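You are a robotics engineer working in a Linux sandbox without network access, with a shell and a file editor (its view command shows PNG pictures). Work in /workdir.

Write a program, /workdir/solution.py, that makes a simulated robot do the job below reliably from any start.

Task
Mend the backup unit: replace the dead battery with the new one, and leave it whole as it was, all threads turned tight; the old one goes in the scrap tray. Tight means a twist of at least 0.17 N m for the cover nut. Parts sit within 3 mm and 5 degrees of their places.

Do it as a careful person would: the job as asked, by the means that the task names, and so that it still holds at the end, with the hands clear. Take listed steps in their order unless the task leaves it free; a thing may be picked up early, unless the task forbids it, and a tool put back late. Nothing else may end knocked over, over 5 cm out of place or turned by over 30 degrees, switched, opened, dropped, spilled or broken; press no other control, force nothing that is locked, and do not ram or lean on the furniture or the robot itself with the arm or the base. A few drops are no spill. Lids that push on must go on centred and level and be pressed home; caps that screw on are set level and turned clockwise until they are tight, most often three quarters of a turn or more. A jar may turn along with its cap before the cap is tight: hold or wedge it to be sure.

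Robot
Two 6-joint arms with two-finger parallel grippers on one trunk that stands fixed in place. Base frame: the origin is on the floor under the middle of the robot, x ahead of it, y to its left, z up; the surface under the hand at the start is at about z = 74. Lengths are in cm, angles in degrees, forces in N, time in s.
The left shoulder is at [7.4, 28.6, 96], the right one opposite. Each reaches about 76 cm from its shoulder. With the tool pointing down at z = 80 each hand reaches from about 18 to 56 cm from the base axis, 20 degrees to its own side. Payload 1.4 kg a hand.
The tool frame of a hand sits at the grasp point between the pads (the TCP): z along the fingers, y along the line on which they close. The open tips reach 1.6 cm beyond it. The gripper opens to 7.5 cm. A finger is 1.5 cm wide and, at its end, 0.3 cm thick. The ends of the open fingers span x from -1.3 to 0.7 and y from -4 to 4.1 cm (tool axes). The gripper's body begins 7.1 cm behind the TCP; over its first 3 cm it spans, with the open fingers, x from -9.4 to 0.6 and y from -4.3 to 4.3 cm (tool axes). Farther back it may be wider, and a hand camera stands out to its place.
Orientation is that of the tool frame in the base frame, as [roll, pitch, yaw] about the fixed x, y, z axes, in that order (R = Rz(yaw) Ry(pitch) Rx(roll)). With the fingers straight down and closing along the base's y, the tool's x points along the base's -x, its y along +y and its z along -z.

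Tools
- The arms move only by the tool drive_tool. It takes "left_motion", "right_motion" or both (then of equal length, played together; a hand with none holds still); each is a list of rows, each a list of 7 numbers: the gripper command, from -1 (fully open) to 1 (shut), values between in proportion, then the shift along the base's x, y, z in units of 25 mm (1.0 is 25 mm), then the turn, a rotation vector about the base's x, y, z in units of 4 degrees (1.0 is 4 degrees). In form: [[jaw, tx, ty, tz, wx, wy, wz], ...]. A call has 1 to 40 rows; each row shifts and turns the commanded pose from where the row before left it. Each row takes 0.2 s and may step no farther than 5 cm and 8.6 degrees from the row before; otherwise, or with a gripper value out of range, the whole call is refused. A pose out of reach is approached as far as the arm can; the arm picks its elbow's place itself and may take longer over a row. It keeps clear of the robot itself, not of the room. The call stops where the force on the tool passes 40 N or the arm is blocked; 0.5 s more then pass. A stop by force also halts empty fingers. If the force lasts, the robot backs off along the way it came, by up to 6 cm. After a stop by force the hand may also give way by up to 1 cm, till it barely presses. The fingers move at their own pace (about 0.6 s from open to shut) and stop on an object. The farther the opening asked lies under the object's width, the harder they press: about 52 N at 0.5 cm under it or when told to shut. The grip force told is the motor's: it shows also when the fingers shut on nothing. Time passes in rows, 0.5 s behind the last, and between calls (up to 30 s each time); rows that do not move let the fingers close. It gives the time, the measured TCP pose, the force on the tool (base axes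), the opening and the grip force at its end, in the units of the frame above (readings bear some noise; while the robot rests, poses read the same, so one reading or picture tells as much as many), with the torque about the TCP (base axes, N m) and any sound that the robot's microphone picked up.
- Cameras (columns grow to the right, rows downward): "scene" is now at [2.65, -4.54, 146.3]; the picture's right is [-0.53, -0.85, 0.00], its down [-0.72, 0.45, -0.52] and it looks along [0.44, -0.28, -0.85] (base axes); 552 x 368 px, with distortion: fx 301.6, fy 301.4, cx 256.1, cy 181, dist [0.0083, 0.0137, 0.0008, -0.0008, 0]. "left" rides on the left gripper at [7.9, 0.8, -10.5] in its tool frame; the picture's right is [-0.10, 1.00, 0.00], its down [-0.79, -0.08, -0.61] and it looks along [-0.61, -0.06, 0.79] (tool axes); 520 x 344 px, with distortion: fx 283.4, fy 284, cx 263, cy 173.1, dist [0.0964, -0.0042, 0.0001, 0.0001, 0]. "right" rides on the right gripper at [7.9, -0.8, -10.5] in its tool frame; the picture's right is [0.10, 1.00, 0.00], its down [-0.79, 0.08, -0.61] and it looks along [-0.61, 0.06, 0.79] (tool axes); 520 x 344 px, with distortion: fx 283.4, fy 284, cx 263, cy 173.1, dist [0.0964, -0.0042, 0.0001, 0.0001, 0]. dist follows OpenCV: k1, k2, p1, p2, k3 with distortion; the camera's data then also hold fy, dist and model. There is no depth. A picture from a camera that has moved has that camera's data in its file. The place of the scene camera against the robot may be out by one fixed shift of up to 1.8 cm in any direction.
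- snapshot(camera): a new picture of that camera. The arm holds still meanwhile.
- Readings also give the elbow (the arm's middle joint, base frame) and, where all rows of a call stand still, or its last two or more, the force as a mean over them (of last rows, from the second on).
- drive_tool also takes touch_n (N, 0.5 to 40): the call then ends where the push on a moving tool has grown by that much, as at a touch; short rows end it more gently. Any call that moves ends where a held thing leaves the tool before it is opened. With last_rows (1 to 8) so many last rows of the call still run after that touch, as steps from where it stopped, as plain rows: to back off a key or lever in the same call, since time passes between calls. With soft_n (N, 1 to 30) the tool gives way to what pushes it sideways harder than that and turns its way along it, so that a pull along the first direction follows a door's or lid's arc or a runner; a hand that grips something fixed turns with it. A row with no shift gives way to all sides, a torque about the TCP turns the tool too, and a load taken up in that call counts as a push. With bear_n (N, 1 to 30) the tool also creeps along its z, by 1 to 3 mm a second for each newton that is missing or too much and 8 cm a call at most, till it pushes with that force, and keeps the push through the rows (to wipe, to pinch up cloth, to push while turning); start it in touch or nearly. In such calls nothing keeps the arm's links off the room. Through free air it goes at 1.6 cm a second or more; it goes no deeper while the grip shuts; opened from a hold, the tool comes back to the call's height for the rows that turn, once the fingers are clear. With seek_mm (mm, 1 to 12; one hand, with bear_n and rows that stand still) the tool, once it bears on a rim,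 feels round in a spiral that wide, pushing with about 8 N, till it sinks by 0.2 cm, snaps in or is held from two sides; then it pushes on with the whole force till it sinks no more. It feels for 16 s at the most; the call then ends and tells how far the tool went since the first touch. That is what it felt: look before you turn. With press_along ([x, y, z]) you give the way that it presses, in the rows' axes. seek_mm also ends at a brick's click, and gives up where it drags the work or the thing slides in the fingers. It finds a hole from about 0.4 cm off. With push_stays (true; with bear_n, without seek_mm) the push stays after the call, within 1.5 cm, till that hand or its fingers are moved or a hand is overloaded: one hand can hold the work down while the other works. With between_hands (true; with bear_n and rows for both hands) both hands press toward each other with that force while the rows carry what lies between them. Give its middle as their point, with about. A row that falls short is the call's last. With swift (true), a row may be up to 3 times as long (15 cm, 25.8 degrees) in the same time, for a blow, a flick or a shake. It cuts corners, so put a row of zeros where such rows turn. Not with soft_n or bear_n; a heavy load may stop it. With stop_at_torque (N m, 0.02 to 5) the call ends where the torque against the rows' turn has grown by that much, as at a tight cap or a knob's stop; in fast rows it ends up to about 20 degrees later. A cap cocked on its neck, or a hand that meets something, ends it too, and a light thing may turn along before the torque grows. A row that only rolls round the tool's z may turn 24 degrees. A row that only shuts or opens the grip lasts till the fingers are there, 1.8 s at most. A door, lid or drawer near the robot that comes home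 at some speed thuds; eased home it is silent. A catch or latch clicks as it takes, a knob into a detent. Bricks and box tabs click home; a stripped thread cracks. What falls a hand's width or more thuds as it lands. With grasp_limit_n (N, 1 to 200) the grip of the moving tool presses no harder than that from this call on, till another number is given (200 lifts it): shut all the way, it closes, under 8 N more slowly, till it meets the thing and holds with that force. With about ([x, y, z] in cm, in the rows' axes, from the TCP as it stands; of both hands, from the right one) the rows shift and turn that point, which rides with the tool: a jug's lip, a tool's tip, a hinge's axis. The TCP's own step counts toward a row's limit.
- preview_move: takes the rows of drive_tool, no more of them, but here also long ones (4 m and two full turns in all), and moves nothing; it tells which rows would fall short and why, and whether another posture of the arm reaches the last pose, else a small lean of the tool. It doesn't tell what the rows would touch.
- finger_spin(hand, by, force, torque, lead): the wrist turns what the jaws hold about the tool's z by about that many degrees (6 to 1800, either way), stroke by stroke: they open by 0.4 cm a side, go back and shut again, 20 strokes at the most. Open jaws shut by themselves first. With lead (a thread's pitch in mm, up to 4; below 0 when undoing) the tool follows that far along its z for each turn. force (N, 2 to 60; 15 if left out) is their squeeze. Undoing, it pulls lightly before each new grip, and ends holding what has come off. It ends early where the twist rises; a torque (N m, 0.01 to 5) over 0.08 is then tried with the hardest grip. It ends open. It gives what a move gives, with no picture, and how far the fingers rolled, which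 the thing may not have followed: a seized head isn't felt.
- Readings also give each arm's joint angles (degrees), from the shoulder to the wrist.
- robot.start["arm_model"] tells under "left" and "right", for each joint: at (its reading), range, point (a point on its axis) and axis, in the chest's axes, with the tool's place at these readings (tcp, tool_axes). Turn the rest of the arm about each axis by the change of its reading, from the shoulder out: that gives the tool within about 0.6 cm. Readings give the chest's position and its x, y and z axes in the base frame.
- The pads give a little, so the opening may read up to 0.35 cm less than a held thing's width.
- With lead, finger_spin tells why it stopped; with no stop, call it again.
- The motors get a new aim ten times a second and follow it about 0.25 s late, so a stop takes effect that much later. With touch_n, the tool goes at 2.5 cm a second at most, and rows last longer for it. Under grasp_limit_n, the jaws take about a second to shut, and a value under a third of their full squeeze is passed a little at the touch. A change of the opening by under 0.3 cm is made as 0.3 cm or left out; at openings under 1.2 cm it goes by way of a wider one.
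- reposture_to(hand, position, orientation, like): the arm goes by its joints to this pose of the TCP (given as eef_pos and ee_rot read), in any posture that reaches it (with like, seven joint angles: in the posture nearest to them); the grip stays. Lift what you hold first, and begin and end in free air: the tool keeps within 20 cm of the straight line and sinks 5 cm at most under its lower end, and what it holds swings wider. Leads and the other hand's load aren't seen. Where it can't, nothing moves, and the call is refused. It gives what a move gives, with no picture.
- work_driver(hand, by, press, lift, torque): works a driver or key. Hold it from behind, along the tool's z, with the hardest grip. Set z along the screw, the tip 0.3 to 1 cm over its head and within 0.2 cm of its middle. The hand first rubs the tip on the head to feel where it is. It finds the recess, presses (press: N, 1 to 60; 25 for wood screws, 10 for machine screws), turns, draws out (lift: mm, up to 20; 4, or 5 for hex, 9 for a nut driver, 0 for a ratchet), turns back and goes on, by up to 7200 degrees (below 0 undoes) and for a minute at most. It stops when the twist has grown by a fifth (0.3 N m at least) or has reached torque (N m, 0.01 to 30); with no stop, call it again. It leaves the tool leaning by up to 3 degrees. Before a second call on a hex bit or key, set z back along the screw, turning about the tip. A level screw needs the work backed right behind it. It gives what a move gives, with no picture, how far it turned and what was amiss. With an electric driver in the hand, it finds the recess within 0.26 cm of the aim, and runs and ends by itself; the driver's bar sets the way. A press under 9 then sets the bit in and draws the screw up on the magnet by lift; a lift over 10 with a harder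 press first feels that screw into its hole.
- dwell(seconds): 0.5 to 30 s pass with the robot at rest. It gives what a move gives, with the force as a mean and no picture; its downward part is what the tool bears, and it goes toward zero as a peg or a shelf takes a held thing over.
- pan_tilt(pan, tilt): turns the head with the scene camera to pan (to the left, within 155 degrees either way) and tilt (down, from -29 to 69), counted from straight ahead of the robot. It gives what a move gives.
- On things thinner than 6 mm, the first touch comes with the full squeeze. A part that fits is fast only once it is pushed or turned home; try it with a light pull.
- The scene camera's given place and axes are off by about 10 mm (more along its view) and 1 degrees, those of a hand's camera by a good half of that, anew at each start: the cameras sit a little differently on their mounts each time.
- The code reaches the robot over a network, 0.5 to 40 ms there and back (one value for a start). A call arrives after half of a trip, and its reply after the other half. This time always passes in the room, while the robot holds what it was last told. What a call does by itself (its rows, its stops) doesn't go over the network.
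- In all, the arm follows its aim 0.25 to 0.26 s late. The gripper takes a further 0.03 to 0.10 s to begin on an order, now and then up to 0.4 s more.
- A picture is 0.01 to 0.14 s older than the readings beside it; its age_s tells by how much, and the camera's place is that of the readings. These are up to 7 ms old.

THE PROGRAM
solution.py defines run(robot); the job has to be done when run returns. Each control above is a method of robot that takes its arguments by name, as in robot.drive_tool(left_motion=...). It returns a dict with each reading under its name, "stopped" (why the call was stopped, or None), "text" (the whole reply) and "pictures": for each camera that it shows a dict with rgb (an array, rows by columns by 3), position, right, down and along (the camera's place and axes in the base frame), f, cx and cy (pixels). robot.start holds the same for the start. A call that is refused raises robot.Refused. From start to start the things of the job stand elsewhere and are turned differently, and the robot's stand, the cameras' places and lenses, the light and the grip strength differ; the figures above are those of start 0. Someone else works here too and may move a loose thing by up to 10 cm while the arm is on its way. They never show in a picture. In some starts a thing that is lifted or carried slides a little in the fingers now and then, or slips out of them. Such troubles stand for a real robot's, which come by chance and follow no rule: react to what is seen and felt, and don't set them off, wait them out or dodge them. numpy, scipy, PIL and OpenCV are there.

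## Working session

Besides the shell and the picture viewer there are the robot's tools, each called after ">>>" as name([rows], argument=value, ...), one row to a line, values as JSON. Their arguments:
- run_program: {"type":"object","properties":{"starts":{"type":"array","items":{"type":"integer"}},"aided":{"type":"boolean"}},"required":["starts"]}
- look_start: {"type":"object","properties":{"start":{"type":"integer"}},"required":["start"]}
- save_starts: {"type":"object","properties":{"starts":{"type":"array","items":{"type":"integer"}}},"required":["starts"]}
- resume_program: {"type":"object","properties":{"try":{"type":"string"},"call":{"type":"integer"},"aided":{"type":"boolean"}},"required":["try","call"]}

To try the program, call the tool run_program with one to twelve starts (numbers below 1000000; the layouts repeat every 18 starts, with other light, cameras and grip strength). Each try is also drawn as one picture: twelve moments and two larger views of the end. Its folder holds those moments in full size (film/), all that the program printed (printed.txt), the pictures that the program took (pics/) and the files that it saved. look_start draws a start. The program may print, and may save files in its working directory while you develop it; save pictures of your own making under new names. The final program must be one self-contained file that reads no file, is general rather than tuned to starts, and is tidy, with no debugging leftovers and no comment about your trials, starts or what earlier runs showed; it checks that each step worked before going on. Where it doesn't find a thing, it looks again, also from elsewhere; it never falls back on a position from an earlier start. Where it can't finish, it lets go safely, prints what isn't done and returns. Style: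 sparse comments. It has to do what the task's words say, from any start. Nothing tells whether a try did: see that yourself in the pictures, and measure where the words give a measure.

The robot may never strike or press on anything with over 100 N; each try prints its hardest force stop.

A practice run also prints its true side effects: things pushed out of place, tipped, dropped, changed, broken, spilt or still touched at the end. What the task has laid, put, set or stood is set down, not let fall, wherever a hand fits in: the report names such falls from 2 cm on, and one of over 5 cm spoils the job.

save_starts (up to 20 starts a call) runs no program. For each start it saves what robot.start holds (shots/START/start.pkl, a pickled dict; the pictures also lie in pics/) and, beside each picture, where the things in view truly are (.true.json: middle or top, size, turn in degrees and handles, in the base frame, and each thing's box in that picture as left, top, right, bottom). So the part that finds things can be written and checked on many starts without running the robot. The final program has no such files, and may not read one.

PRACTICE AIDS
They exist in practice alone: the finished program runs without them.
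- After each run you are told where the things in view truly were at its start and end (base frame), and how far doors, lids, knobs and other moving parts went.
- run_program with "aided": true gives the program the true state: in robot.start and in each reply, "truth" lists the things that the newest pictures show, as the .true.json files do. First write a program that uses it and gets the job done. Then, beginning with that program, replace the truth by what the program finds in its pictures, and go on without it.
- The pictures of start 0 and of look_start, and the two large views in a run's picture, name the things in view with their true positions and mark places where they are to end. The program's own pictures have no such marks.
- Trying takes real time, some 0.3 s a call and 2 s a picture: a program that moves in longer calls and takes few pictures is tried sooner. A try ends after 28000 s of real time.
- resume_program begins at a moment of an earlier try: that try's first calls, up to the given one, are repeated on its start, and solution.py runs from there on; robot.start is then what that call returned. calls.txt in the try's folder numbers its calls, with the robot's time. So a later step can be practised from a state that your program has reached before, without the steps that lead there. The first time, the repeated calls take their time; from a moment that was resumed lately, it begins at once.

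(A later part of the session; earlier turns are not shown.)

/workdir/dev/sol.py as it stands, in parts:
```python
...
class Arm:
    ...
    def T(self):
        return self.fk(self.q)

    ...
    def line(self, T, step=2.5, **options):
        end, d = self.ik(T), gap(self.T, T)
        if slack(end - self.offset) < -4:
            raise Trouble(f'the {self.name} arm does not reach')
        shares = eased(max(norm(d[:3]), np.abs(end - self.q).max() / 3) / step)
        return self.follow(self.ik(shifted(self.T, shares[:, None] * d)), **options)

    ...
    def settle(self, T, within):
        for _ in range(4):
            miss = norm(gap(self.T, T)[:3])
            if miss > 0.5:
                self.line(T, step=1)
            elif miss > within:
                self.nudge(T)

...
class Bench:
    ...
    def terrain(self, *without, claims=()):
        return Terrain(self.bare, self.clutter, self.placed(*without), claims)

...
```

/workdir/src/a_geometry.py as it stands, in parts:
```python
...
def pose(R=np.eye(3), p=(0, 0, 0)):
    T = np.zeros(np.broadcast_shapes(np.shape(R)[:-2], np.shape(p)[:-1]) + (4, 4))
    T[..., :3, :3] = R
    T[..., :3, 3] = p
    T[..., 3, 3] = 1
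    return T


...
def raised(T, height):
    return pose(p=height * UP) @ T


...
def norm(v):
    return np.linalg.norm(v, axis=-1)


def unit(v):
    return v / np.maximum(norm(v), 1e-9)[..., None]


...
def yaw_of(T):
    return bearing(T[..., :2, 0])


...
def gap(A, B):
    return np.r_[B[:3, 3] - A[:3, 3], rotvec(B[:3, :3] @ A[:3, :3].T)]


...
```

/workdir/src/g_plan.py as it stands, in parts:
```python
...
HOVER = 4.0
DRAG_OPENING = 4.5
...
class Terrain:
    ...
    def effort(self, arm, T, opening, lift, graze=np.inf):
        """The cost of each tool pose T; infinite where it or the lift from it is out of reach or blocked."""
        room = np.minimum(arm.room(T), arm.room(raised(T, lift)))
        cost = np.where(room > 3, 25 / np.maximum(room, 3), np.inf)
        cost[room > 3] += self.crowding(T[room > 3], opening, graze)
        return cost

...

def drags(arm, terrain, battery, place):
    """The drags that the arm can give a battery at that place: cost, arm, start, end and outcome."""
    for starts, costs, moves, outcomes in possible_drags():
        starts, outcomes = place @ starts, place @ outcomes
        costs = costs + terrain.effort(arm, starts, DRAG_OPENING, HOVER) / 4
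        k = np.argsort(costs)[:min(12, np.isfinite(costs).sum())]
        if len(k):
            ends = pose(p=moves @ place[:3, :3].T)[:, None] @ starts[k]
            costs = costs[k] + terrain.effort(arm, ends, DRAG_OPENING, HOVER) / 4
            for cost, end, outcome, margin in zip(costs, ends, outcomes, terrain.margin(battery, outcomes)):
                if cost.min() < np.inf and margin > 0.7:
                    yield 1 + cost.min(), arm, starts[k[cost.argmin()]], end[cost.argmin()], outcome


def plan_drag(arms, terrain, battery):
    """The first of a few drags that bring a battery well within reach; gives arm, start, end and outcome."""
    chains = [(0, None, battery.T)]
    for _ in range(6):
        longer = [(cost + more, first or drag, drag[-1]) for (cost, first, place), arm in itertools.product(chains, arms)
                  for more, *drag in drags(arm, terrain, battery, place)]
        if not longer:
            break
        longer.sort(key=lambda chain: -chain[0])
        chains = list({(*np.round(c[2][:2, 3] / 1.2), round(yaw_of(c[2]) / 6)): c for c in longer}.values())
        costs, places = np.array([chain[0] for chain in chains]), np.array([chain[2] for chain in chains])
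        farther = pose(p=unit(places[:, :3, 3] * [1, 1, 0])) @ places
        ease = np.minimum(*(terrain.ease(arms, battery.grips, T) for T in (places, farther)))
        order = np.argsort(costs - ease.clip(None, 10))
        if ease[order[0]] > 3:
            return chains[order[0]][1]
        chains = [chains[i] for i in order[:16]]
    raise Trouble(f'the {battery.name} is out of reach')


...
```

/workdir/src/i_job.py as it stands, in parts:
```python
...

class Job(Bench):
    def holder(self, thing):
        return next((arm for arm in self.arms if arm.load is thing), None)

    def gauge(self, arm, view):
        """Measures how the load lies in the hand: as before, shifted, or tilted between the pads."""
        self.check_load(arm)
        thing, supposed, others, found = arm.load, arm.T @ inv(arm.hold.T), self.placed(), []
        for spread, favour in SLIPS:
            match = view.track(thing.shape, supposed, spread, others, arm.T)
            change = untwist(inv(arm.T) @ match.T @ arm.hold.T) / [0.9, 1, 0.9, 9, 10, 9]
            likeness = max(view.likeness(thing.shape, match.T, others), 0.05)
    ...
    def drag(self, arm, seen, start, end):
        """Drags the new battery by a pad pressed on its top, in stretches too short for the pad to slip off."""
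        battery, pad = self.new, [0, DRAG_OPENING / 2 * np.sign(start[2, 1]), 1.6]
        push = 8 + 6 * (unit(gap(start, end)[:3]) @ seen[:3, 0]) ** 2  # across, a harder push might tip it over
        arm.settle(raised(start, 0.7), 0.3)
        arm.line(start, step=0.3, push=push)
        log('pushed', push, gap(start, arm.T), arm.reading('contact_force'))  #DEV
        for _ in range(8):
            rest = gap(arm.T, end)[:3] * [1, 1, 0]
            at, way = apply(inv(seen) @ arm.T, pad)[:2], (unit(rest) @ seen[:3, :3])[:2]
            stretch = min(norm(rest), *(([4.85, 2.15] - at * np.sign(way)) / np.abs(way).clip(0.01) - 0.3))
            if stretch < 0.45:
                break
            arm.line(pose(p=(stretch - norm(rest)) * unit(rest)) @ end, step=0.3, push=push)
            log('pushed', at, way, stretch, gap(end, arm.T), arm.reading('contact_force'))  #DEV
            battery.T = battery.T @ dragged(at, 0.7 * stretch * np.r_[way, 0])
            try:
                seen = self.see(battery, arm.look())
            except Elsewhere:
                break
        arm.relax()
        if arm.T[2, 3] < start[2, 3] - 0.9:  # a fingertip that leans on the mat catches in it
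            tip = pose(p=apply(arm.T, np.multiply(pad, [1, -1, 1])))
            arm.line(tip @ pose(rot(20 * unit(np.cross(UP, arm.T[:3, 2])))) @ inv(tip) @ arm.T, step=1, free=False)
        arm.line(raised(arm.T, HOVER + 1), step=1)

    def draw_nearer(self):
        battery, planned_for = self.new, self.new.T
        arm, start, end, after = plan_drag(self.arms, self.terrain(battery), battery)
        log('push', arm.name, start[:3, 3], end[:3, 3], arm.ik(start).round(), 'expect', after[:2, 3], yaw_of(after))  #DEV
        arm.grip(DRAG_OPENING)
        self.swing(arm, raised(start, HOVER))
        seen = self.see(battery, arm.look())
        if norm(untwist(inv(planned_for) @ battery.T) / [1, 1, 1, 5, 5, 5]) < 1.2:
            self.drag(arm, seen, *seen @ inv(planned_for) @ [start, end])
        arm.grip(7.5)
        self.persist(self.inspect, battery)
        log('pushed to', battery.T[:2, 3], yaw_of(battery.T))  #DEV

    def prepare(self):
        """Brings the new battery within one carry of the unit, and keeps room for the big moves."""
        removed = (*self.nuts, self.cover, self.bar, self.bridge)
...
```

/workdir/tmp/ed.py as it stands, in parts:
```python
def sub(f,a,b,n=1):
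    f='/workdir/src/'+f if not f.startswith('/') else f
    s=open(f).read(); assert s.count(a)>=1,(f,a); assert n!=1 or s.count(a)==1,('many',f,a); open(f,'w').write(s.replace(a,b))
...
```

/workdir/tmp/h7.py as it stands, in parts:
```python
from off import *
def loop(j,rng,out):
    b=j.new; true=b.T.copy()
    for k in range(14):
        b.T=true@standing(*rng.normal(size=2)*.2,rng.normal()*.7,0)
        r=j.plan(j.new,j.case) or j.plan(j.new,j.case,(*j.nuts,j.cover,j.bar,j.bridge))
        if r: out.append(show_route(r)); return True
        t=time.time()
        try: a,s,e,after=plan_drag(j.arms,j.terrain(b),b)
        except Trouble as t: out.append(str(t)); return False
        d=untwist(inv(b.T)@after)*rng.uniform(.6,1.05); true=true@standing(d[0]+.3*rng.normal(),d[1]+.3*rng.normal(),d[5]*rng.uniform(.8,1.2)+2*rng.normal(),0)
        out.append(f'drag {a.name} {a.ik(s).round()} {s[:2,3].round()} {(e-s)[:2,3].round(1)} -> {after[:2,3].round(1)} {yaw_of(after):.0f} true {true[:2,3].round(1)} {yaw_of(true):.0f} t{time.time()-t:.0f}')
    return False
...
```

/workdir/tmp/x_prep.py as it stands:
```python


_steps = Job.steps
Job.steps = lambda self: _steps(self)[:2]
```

```bash
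cd /workdir; cat > tmp/e1.py <<'E'
from ed import *
f='/workdir/src/i_job.py'
sub(f,"""        push = 8 + 6 * (unit(gap(start, end)[:3]) @ seen[:3, 0]) ** 2  # across, a harder push might tip it over
        arm.settle(raised(start, 0.7), 0.3)
        arm.line(start, step=0.3, push=push)
""","""        push = 8 + 2 * (unit(gap(start, end)[:3]) @ seen[:3, 0]) ** 2  # lengthwise it slides less easily
        arm.settle(raised(start, 0.7), 0.3)
        arm.line(start, step=0.3, push=7)
""")
sub(f,"""            arm.line(pose(p=(stretch - norm(rest)) * unit(rest)) @ end, step=0.3, push=push)
""","""            if not arm.line(pose(p=(stretch - norm(rest)) * unit(rest)) @ end, step=0.3, push=push):
                push = max(push - 2, 6)
""")
sub(f,"plan_drag(self.arms, self.terrain(battery), battery)","plan_drag(self.arms, self.terrain(battery), battery, self.lengthwise)")
sub(f,"""        log('pushed to', battery.T[:2, 3], yaw_of(battery.T))  #DEV
""","""        log('pushed to', battery.T[:2, 3], yaw_of(battery.T))  #DEV
        if norm(gap(planned_for, battery.T)[:2]) < norm(gap(planned_for, after)[:2]) / 3:
            self.lengthwise += 4
""")
sub(f,"""class Job(Bench):
""","""class Job(Bench):
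    lengthwise = 1.5  # the cost of dragging a battery along its length, where the pad may slip

""")
f='/workdir/src/g_plan.py'
sub(f,"def drags(arm, terrain, battery, place):","def drags(arm, terrain, battery, place, lengthwise):")
sub(f,"""            costs = costs[k] + terrain.effort(arm, ends, DRAG_OPENING, HOVER) / 4
""","""            costs = costs[k] + terrain.effort(arm, ends, DRAG_OPENING, HOVER) / 4
            costs += lengthwise * (moves[:, :1] / norm(moves)[:, None]) ** 4
""")
sub(f,"def plan_drag(arms, terrain, battery):","def plan_drag(arms, terrain, battery, lengthwise):")
sub(f,"in drags(arm, terrain, battery, place)]","in drags(arm, terrain, battery, place, lengthwise)]")
E
cd tmp; python e1.py; cd ..; grep -n "def norm" -A3 src/a_geometry.py; python build.py tmp/x_prep.py; sed -i 's/plan_drag(j.arms,j.terrain(b),b)/plan_drag(j.arms,j.terrain(b),b,LW)/; s/^from off import \*/from off import *\nimport os; LW=float(os.environ.get("LW",1.5))/' tmp/h7.py; cd tmp; (python h7.py 17:0 14:0 3:0 7:0 16:0 > o1.txt &  LW=9.5 python h7.py 17:0 14:0 3:0 7:0 16:0 > o2.txt; wait); cat o1.txt o2.txt | cut -c1-200
```

```text
99:def norm(v):
100-    return np.linalg.norm(v, axis=-1)
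101-
102-
2072 lines
== 17:0 True
    drag right [ 29.  65.  74. -13. 108. -77.] [66. -7.] [-2.4 -2.7] -> [69.7 -9.7] 165 true [70.6 -9.3] 160 t0
    r x3.0 yaw180 lean55 ->(50,-7,-75) c18.1 ; l x0.0 yaw-0 lean30 ->(50,19,-72) c18.1
== 14:0 True
    drag right [ 29.  75.  54.  -2. 106. -78.] [70. -5.] [-3.6 -0.5] -> [70.4 -2.5] -109 true [71.6 -1.9] -101 t0
    drag right [ 30.  70.  65.  -8. 107. -77.] [67. -5.] [-3.6  0.1] -> [68.7 -2.2] -119 true [70.1 -1.5] -114 t0
    drag right [ 32.  67.  69.  -9. 111. -75.] [65. -5.] [-3.6 -0.4] -> [67.1 -2.4] -127 true [68.1 -2.4] -125 t0
    r x1.5 yaw180 lean55 ->(56,-1,165) c17.2 ; l x0.0 yaw180 lean30 ->(53,19,-112) c17.2
== 3:0 True
    drag right [ 23.  69.  64.  -2. 120. -66.] [ 68. -17.] [-3.3  1.5] -> [ 68.8 -12.5] -104 true [ 69.8 -12.7] -96 t1
    drag right [ 28.  66.  73. -11. 109. -76.] [67. -9.] [ 3.5 -1. ] -> [ 71.7 -13.5] -116 true [ 71.1 -12.6] -110 t1
    drag right [ 24.  66.  73.  -8. 117. -69.] [ 67. -15.] [-3.5  0.6] -> [ 68.4 -12.6] -127 true [ 69.4 -12.8] -124 t0
    r x3.0 yaw180 lean48 ->(46,-4,-90) c16.2 ; l x0.0 yaw-0 lean20 ->(50,17,-73) c16.2
== 7:0 True
    l x-3.0 yaw-0 lean60 ->(51,46,-15) c17.5 ; l x0.0 yaw-0 lean20 ->(47,10,-73) c17.5
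== 16:0 True
    drag left [19. 69. 66. -3. 60. 66.] [61. -2.] [-3.3 -1.4] -> [61.4 -7.8] -57 true [62.4 -7.3] -63 t0
    l x-3.0 yaw-0 lean48 ->(46,5,45) c14.9 ; l x0.0 yaw180 lean10 ->(47,32,-122) c14.9
== 17:0 True
    drag right [ 29.  65.  74. -13. 108. -77.] [66. -7.] [-2.4 -2.7] -> [69.7 -9.7] 165 true [70.6 -9.3] 160 t0
    r x3.0 yaw180 lean55 ->(50,-7,-75) c18.1 ; l x0.0 yaw-0 lean30 ->(50,19,-72) c18.1
== 14:0 True
    drag right [ 29.  75.  54.  -2. 106. -78.] [70. -5.] [-3.6 -0.5] -> [70.4 -2.5] -109 true [71.6 -1.9] -101 t0
    drag right [ 30.  70.  65.  -8. 107. -77.] [67. -5.] [-3.6  0.1] -> [68.7 -2.2] -119 true [70.1 -1.5] -114 t0
    drag right [ 32.  67.  69.  -9. 111. -75.] [65. -5.] [-3.6 -0.4] -> [67.1 -2.4] -127 true [68.1 -2.4] -125 t0
    r x1.5 yaw180 lean55 ->(56,-1,165) c17.2 ; l x0.0 yaw180 lean30 ->(53,19,-112) c17.2
== 3:0 True
    drag right [ 23.  69.  64.  -2. 120. -66.] [ 68. -17.] [-3.3  1.5] -> [ 68.8 -12.5] -104 true [ 69.8 -12.7] -96 t1
    drag right [ 28.  66.  73. -11. 109. -76.] [67. -9.] [ 3.5 -1. ] -> [ 71.7 -13.5] -116 true [ 71.1 -12.6] -110 t1
    drag right [ 24.  66.  73.  -8. 117. -69.] [ 67. -15.] [-3.5  0.6] -> [ 68.4 -12.6] -127 true [ 69.4 -12.8] -124 t0
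    r x3.0 yaw180 lean48 ->(46,-4,-90) c16.2 ; l x0.0 yaw-0 lean20 ->(50,17,-73) c16.2
== 7:0 True
    l x-3.0 yaw-0 lean60 ->(51,46,-15) c17.5 ; l x0.0 yaw-0 lean20 ->(47,10,-73) c17.5
== 16:0 True
    drag left [19. 69. 66. -3. 60. 66.] [61. -2.] [-3.3 -1.4] -> [61.4 -7.8] -57 true [62.4 -7.3] -63 t0
    l x-3.0 yaw-0 lean48 ->(46,5,45) c14.9 ; l x0.0 yaw180 lean10 ->(47,32,-122) c14.9
```

>>> resume_program(try="036_start71", call=46, aided=true)

```text
start 71: the program ran to its end; ended at 150 s after 44 calls; force stops 0; side effects: none; picture: runs/051_start71/film.png
truly, at the start (base frame, cm): backup unit case middle [52.5, 19.7, 78.9], turned -72.0 degrees; new battery middle [71.9, -8.2, 76.8], turned 147.0 degrees; backup unit cover middle [52.5, 19.7, 81.5], turned -72.0 degrees; cover nut middle [47.3, 25.6, 83.6], turned -72.0 degrees; cover nut middle [51.7, 11.9, 83.6], turned -72.0 degrees; scrap tray top [53.6, -26.1, 74.4], turned -88.0 degrees; scrap tray middle [53.6, -26.1, 75.7], turned -88.0 degrees
truly, at the end (base frame, cm): backup unit case middle [52.5, 19.7, 78.9], turned -72.0 degrees; new battery middle [48.0, -10.1, 76.8], turned -90.0 degrees; backup unit cover middle [52.5, 19.7, 81.5], turned -72.0 degrees; cover nut middle [47.3, 25.6, 83.6], turned -72.0 degrees; cover nut middle [51.7, 11.9, 83.6], turned -72.0 degrees; scrap tray top [53.6, -26.1, 74.4], turned -88.0 degrees; scrap tray middle [53.6, -26.1, 75.7], turned -88.0 degrees; folded orange t-shirt middle [60.7, -52.7, 76.9], turned -89.0 degrees; folded orange t-shirt middle [62.5, -53.4, 74.9], turned -91.0 degrees
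The battery is replaced and the unit is closed.
```

>>> resume_program(try="035_start57", call=46, aided=true)

```text
start 57: the program ran to its end; ended at 164 s after 64 calls; force stops 0; side effects: none; picture: runs/052_start57/film.png
truly, at the start (base frame, cm): backup unit case middle [52.1, 17.9, 78.9], turned -73.0 degrees; new battery middle [70.9, -13.6, 76.8], turned -85.0 degrees; backup unit cover middle [52.1, 17.9, 81.5], turned -73.0 degrees; cover nut middle [47.0, 23.8, 83.6], turned -73.0 degrees; cover nut middle [51.3, 10.1, 83.6], turned -73.0 degrees; scrap tray middle [50.9, -23.6, 75.7], turned -93.0 degrees
truly, at the end (base frame, cm): backup unit case middle [52.1, 17.9, 78.9], turned -73.0 degrees; new battery middle [46.2, -4.1, 76.8], turned -90.0 degrees; backup unit cover middle [52.1, 17.9, 81.5], turned -73.0 degrees; cover nut middle [47.0, 23.8, 83.6], turned -73.0 degrees; cover nut middle [51.3, 10.1, 83.6], turned -73.0 degrees; scrap tray top [50.9, -23.6, 74.4], turned -93.0 degrees; scrap tray middle [50.9, -23.6, 75.7], turned -93.0 degrees
The battery is replaced and the unit is closed.
```

>>> resume_program(try="036_start61", call=49, aided=true)

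```text
start 61: the program ran to its end; ended at 934 s after 686 calls; force stops 0; side effects: none; picture: runs/053_start61/film.png
truly, at the start (base frame, cm): backup unit case middle [49.1, 10.2, 78.9], turned -73.0 degrees; new battery middle [73.8, 11.2, 76.8], turned -47.0 degrees; backup unit cover middle [49.1, 10.2, 81.5], turned -73.0 degrees; cover nut middle [44.0, 16.1, 83.6], turned -73.0 degrees; cover nut middle [48.3, 2.4, 83.6], turned -73.0 degrees; scrap tray top [70.2, -7.0, 74.4], turned -34.0 degrees
truly, at the end (base frame, cm): backup unit case middle [49.1, 10.2, 78.9], turned -73.0 degrees; new battery middle [52.3, 39.3, 76.8], turned 45.0 degrees; backup unit cover middle [49.1, 10.2, 81.5], turned -73.0 degrees; cover nut middle [44.0, 16.1, 83.6], turned -73.0 degrees; cover nut middle [48.3, 2.4, 83.6], turned -73.0 degrees; scrap tray top [70.2, -7.0, 74.4], turned -34.0 degrees; backup unit leaflet middle [87.0, 26.3, 87.3], turned -37.0 degrees; screen cloth middle [16.2, 59.0, 74.3], its own corners [[17.2, 44.7, 74.3], [30.3, 59.4, 74.3], [15.5, 72.7, 74.3], [2.4, 57.9, 74.3]], 100% lying open; charger box middle [3.5, -79.2, 75.8], turned -131.0 degrees
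The battery is replaced and the unit is closed.
```

>>> resume_program(try="036_start70", call=44, aided=true)

```text
start 70: the program ran to its end; ended at 159 s after 46 calls; force stops 0; side effects: none; picture: runs/054_start70/film.png
truly, at the start (base frame, cm): backup unit case middle [48.7, 30.8, 78.9], turned -122.0 degrees; new battery middle [63.7, -7.1, 76.8], turned -77.0 degrees; backup unit cover middle [48.7, 30.8, 81.5], turned -122.0 degrees; cover nut middle [49.9, 38.5, 83.6], turned -122.0 degrees; cover nut middle [42.2, 26.4, 83.6], turned -122.0 degrees; scrap tray top [47.1, -17.4, 74.4], turned -99.0 degrees; scrap tray middle [47.1, -17.4, 75.7], turned -99.0 degrees; folded orange t-shirt middle [55.7, -47.7, 76.9], turned -89.0 degrees; folded orange t-shirt middle [57.5, -48.4, 74.9], turned -91.0 degrees
truly, at the end (base frame, cm): backup unit case middle [48.7, 30.8, 78.9], turned -122.0 degrees; new battery middle [46.2, 4.7, 76.8], turned 44.0 degrees; backup unit cover middle [48.7, 30.8, 81.5], turned -122.0 degrees; cover nut middle [49.9, 38.5, 83.6], turned -122.0 degrees; cover nut middle [42.2, 26.4, 83.6], turned -122.0 degrees; scrap tray top [47.1, -17.4, 74.4], turned -99.0 degrees; scrap tray middle [47.1, -17.4, 75.7], turned -99.0 degrees; backup unit leaflet middle [84.4, -4.0, 87.3], turned -97.0 degrees; folded orange t-shirt middle [55.7, -47.7, 76.9], turned -89.0 degrees
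The battery is replaced and the unit is closed.
```

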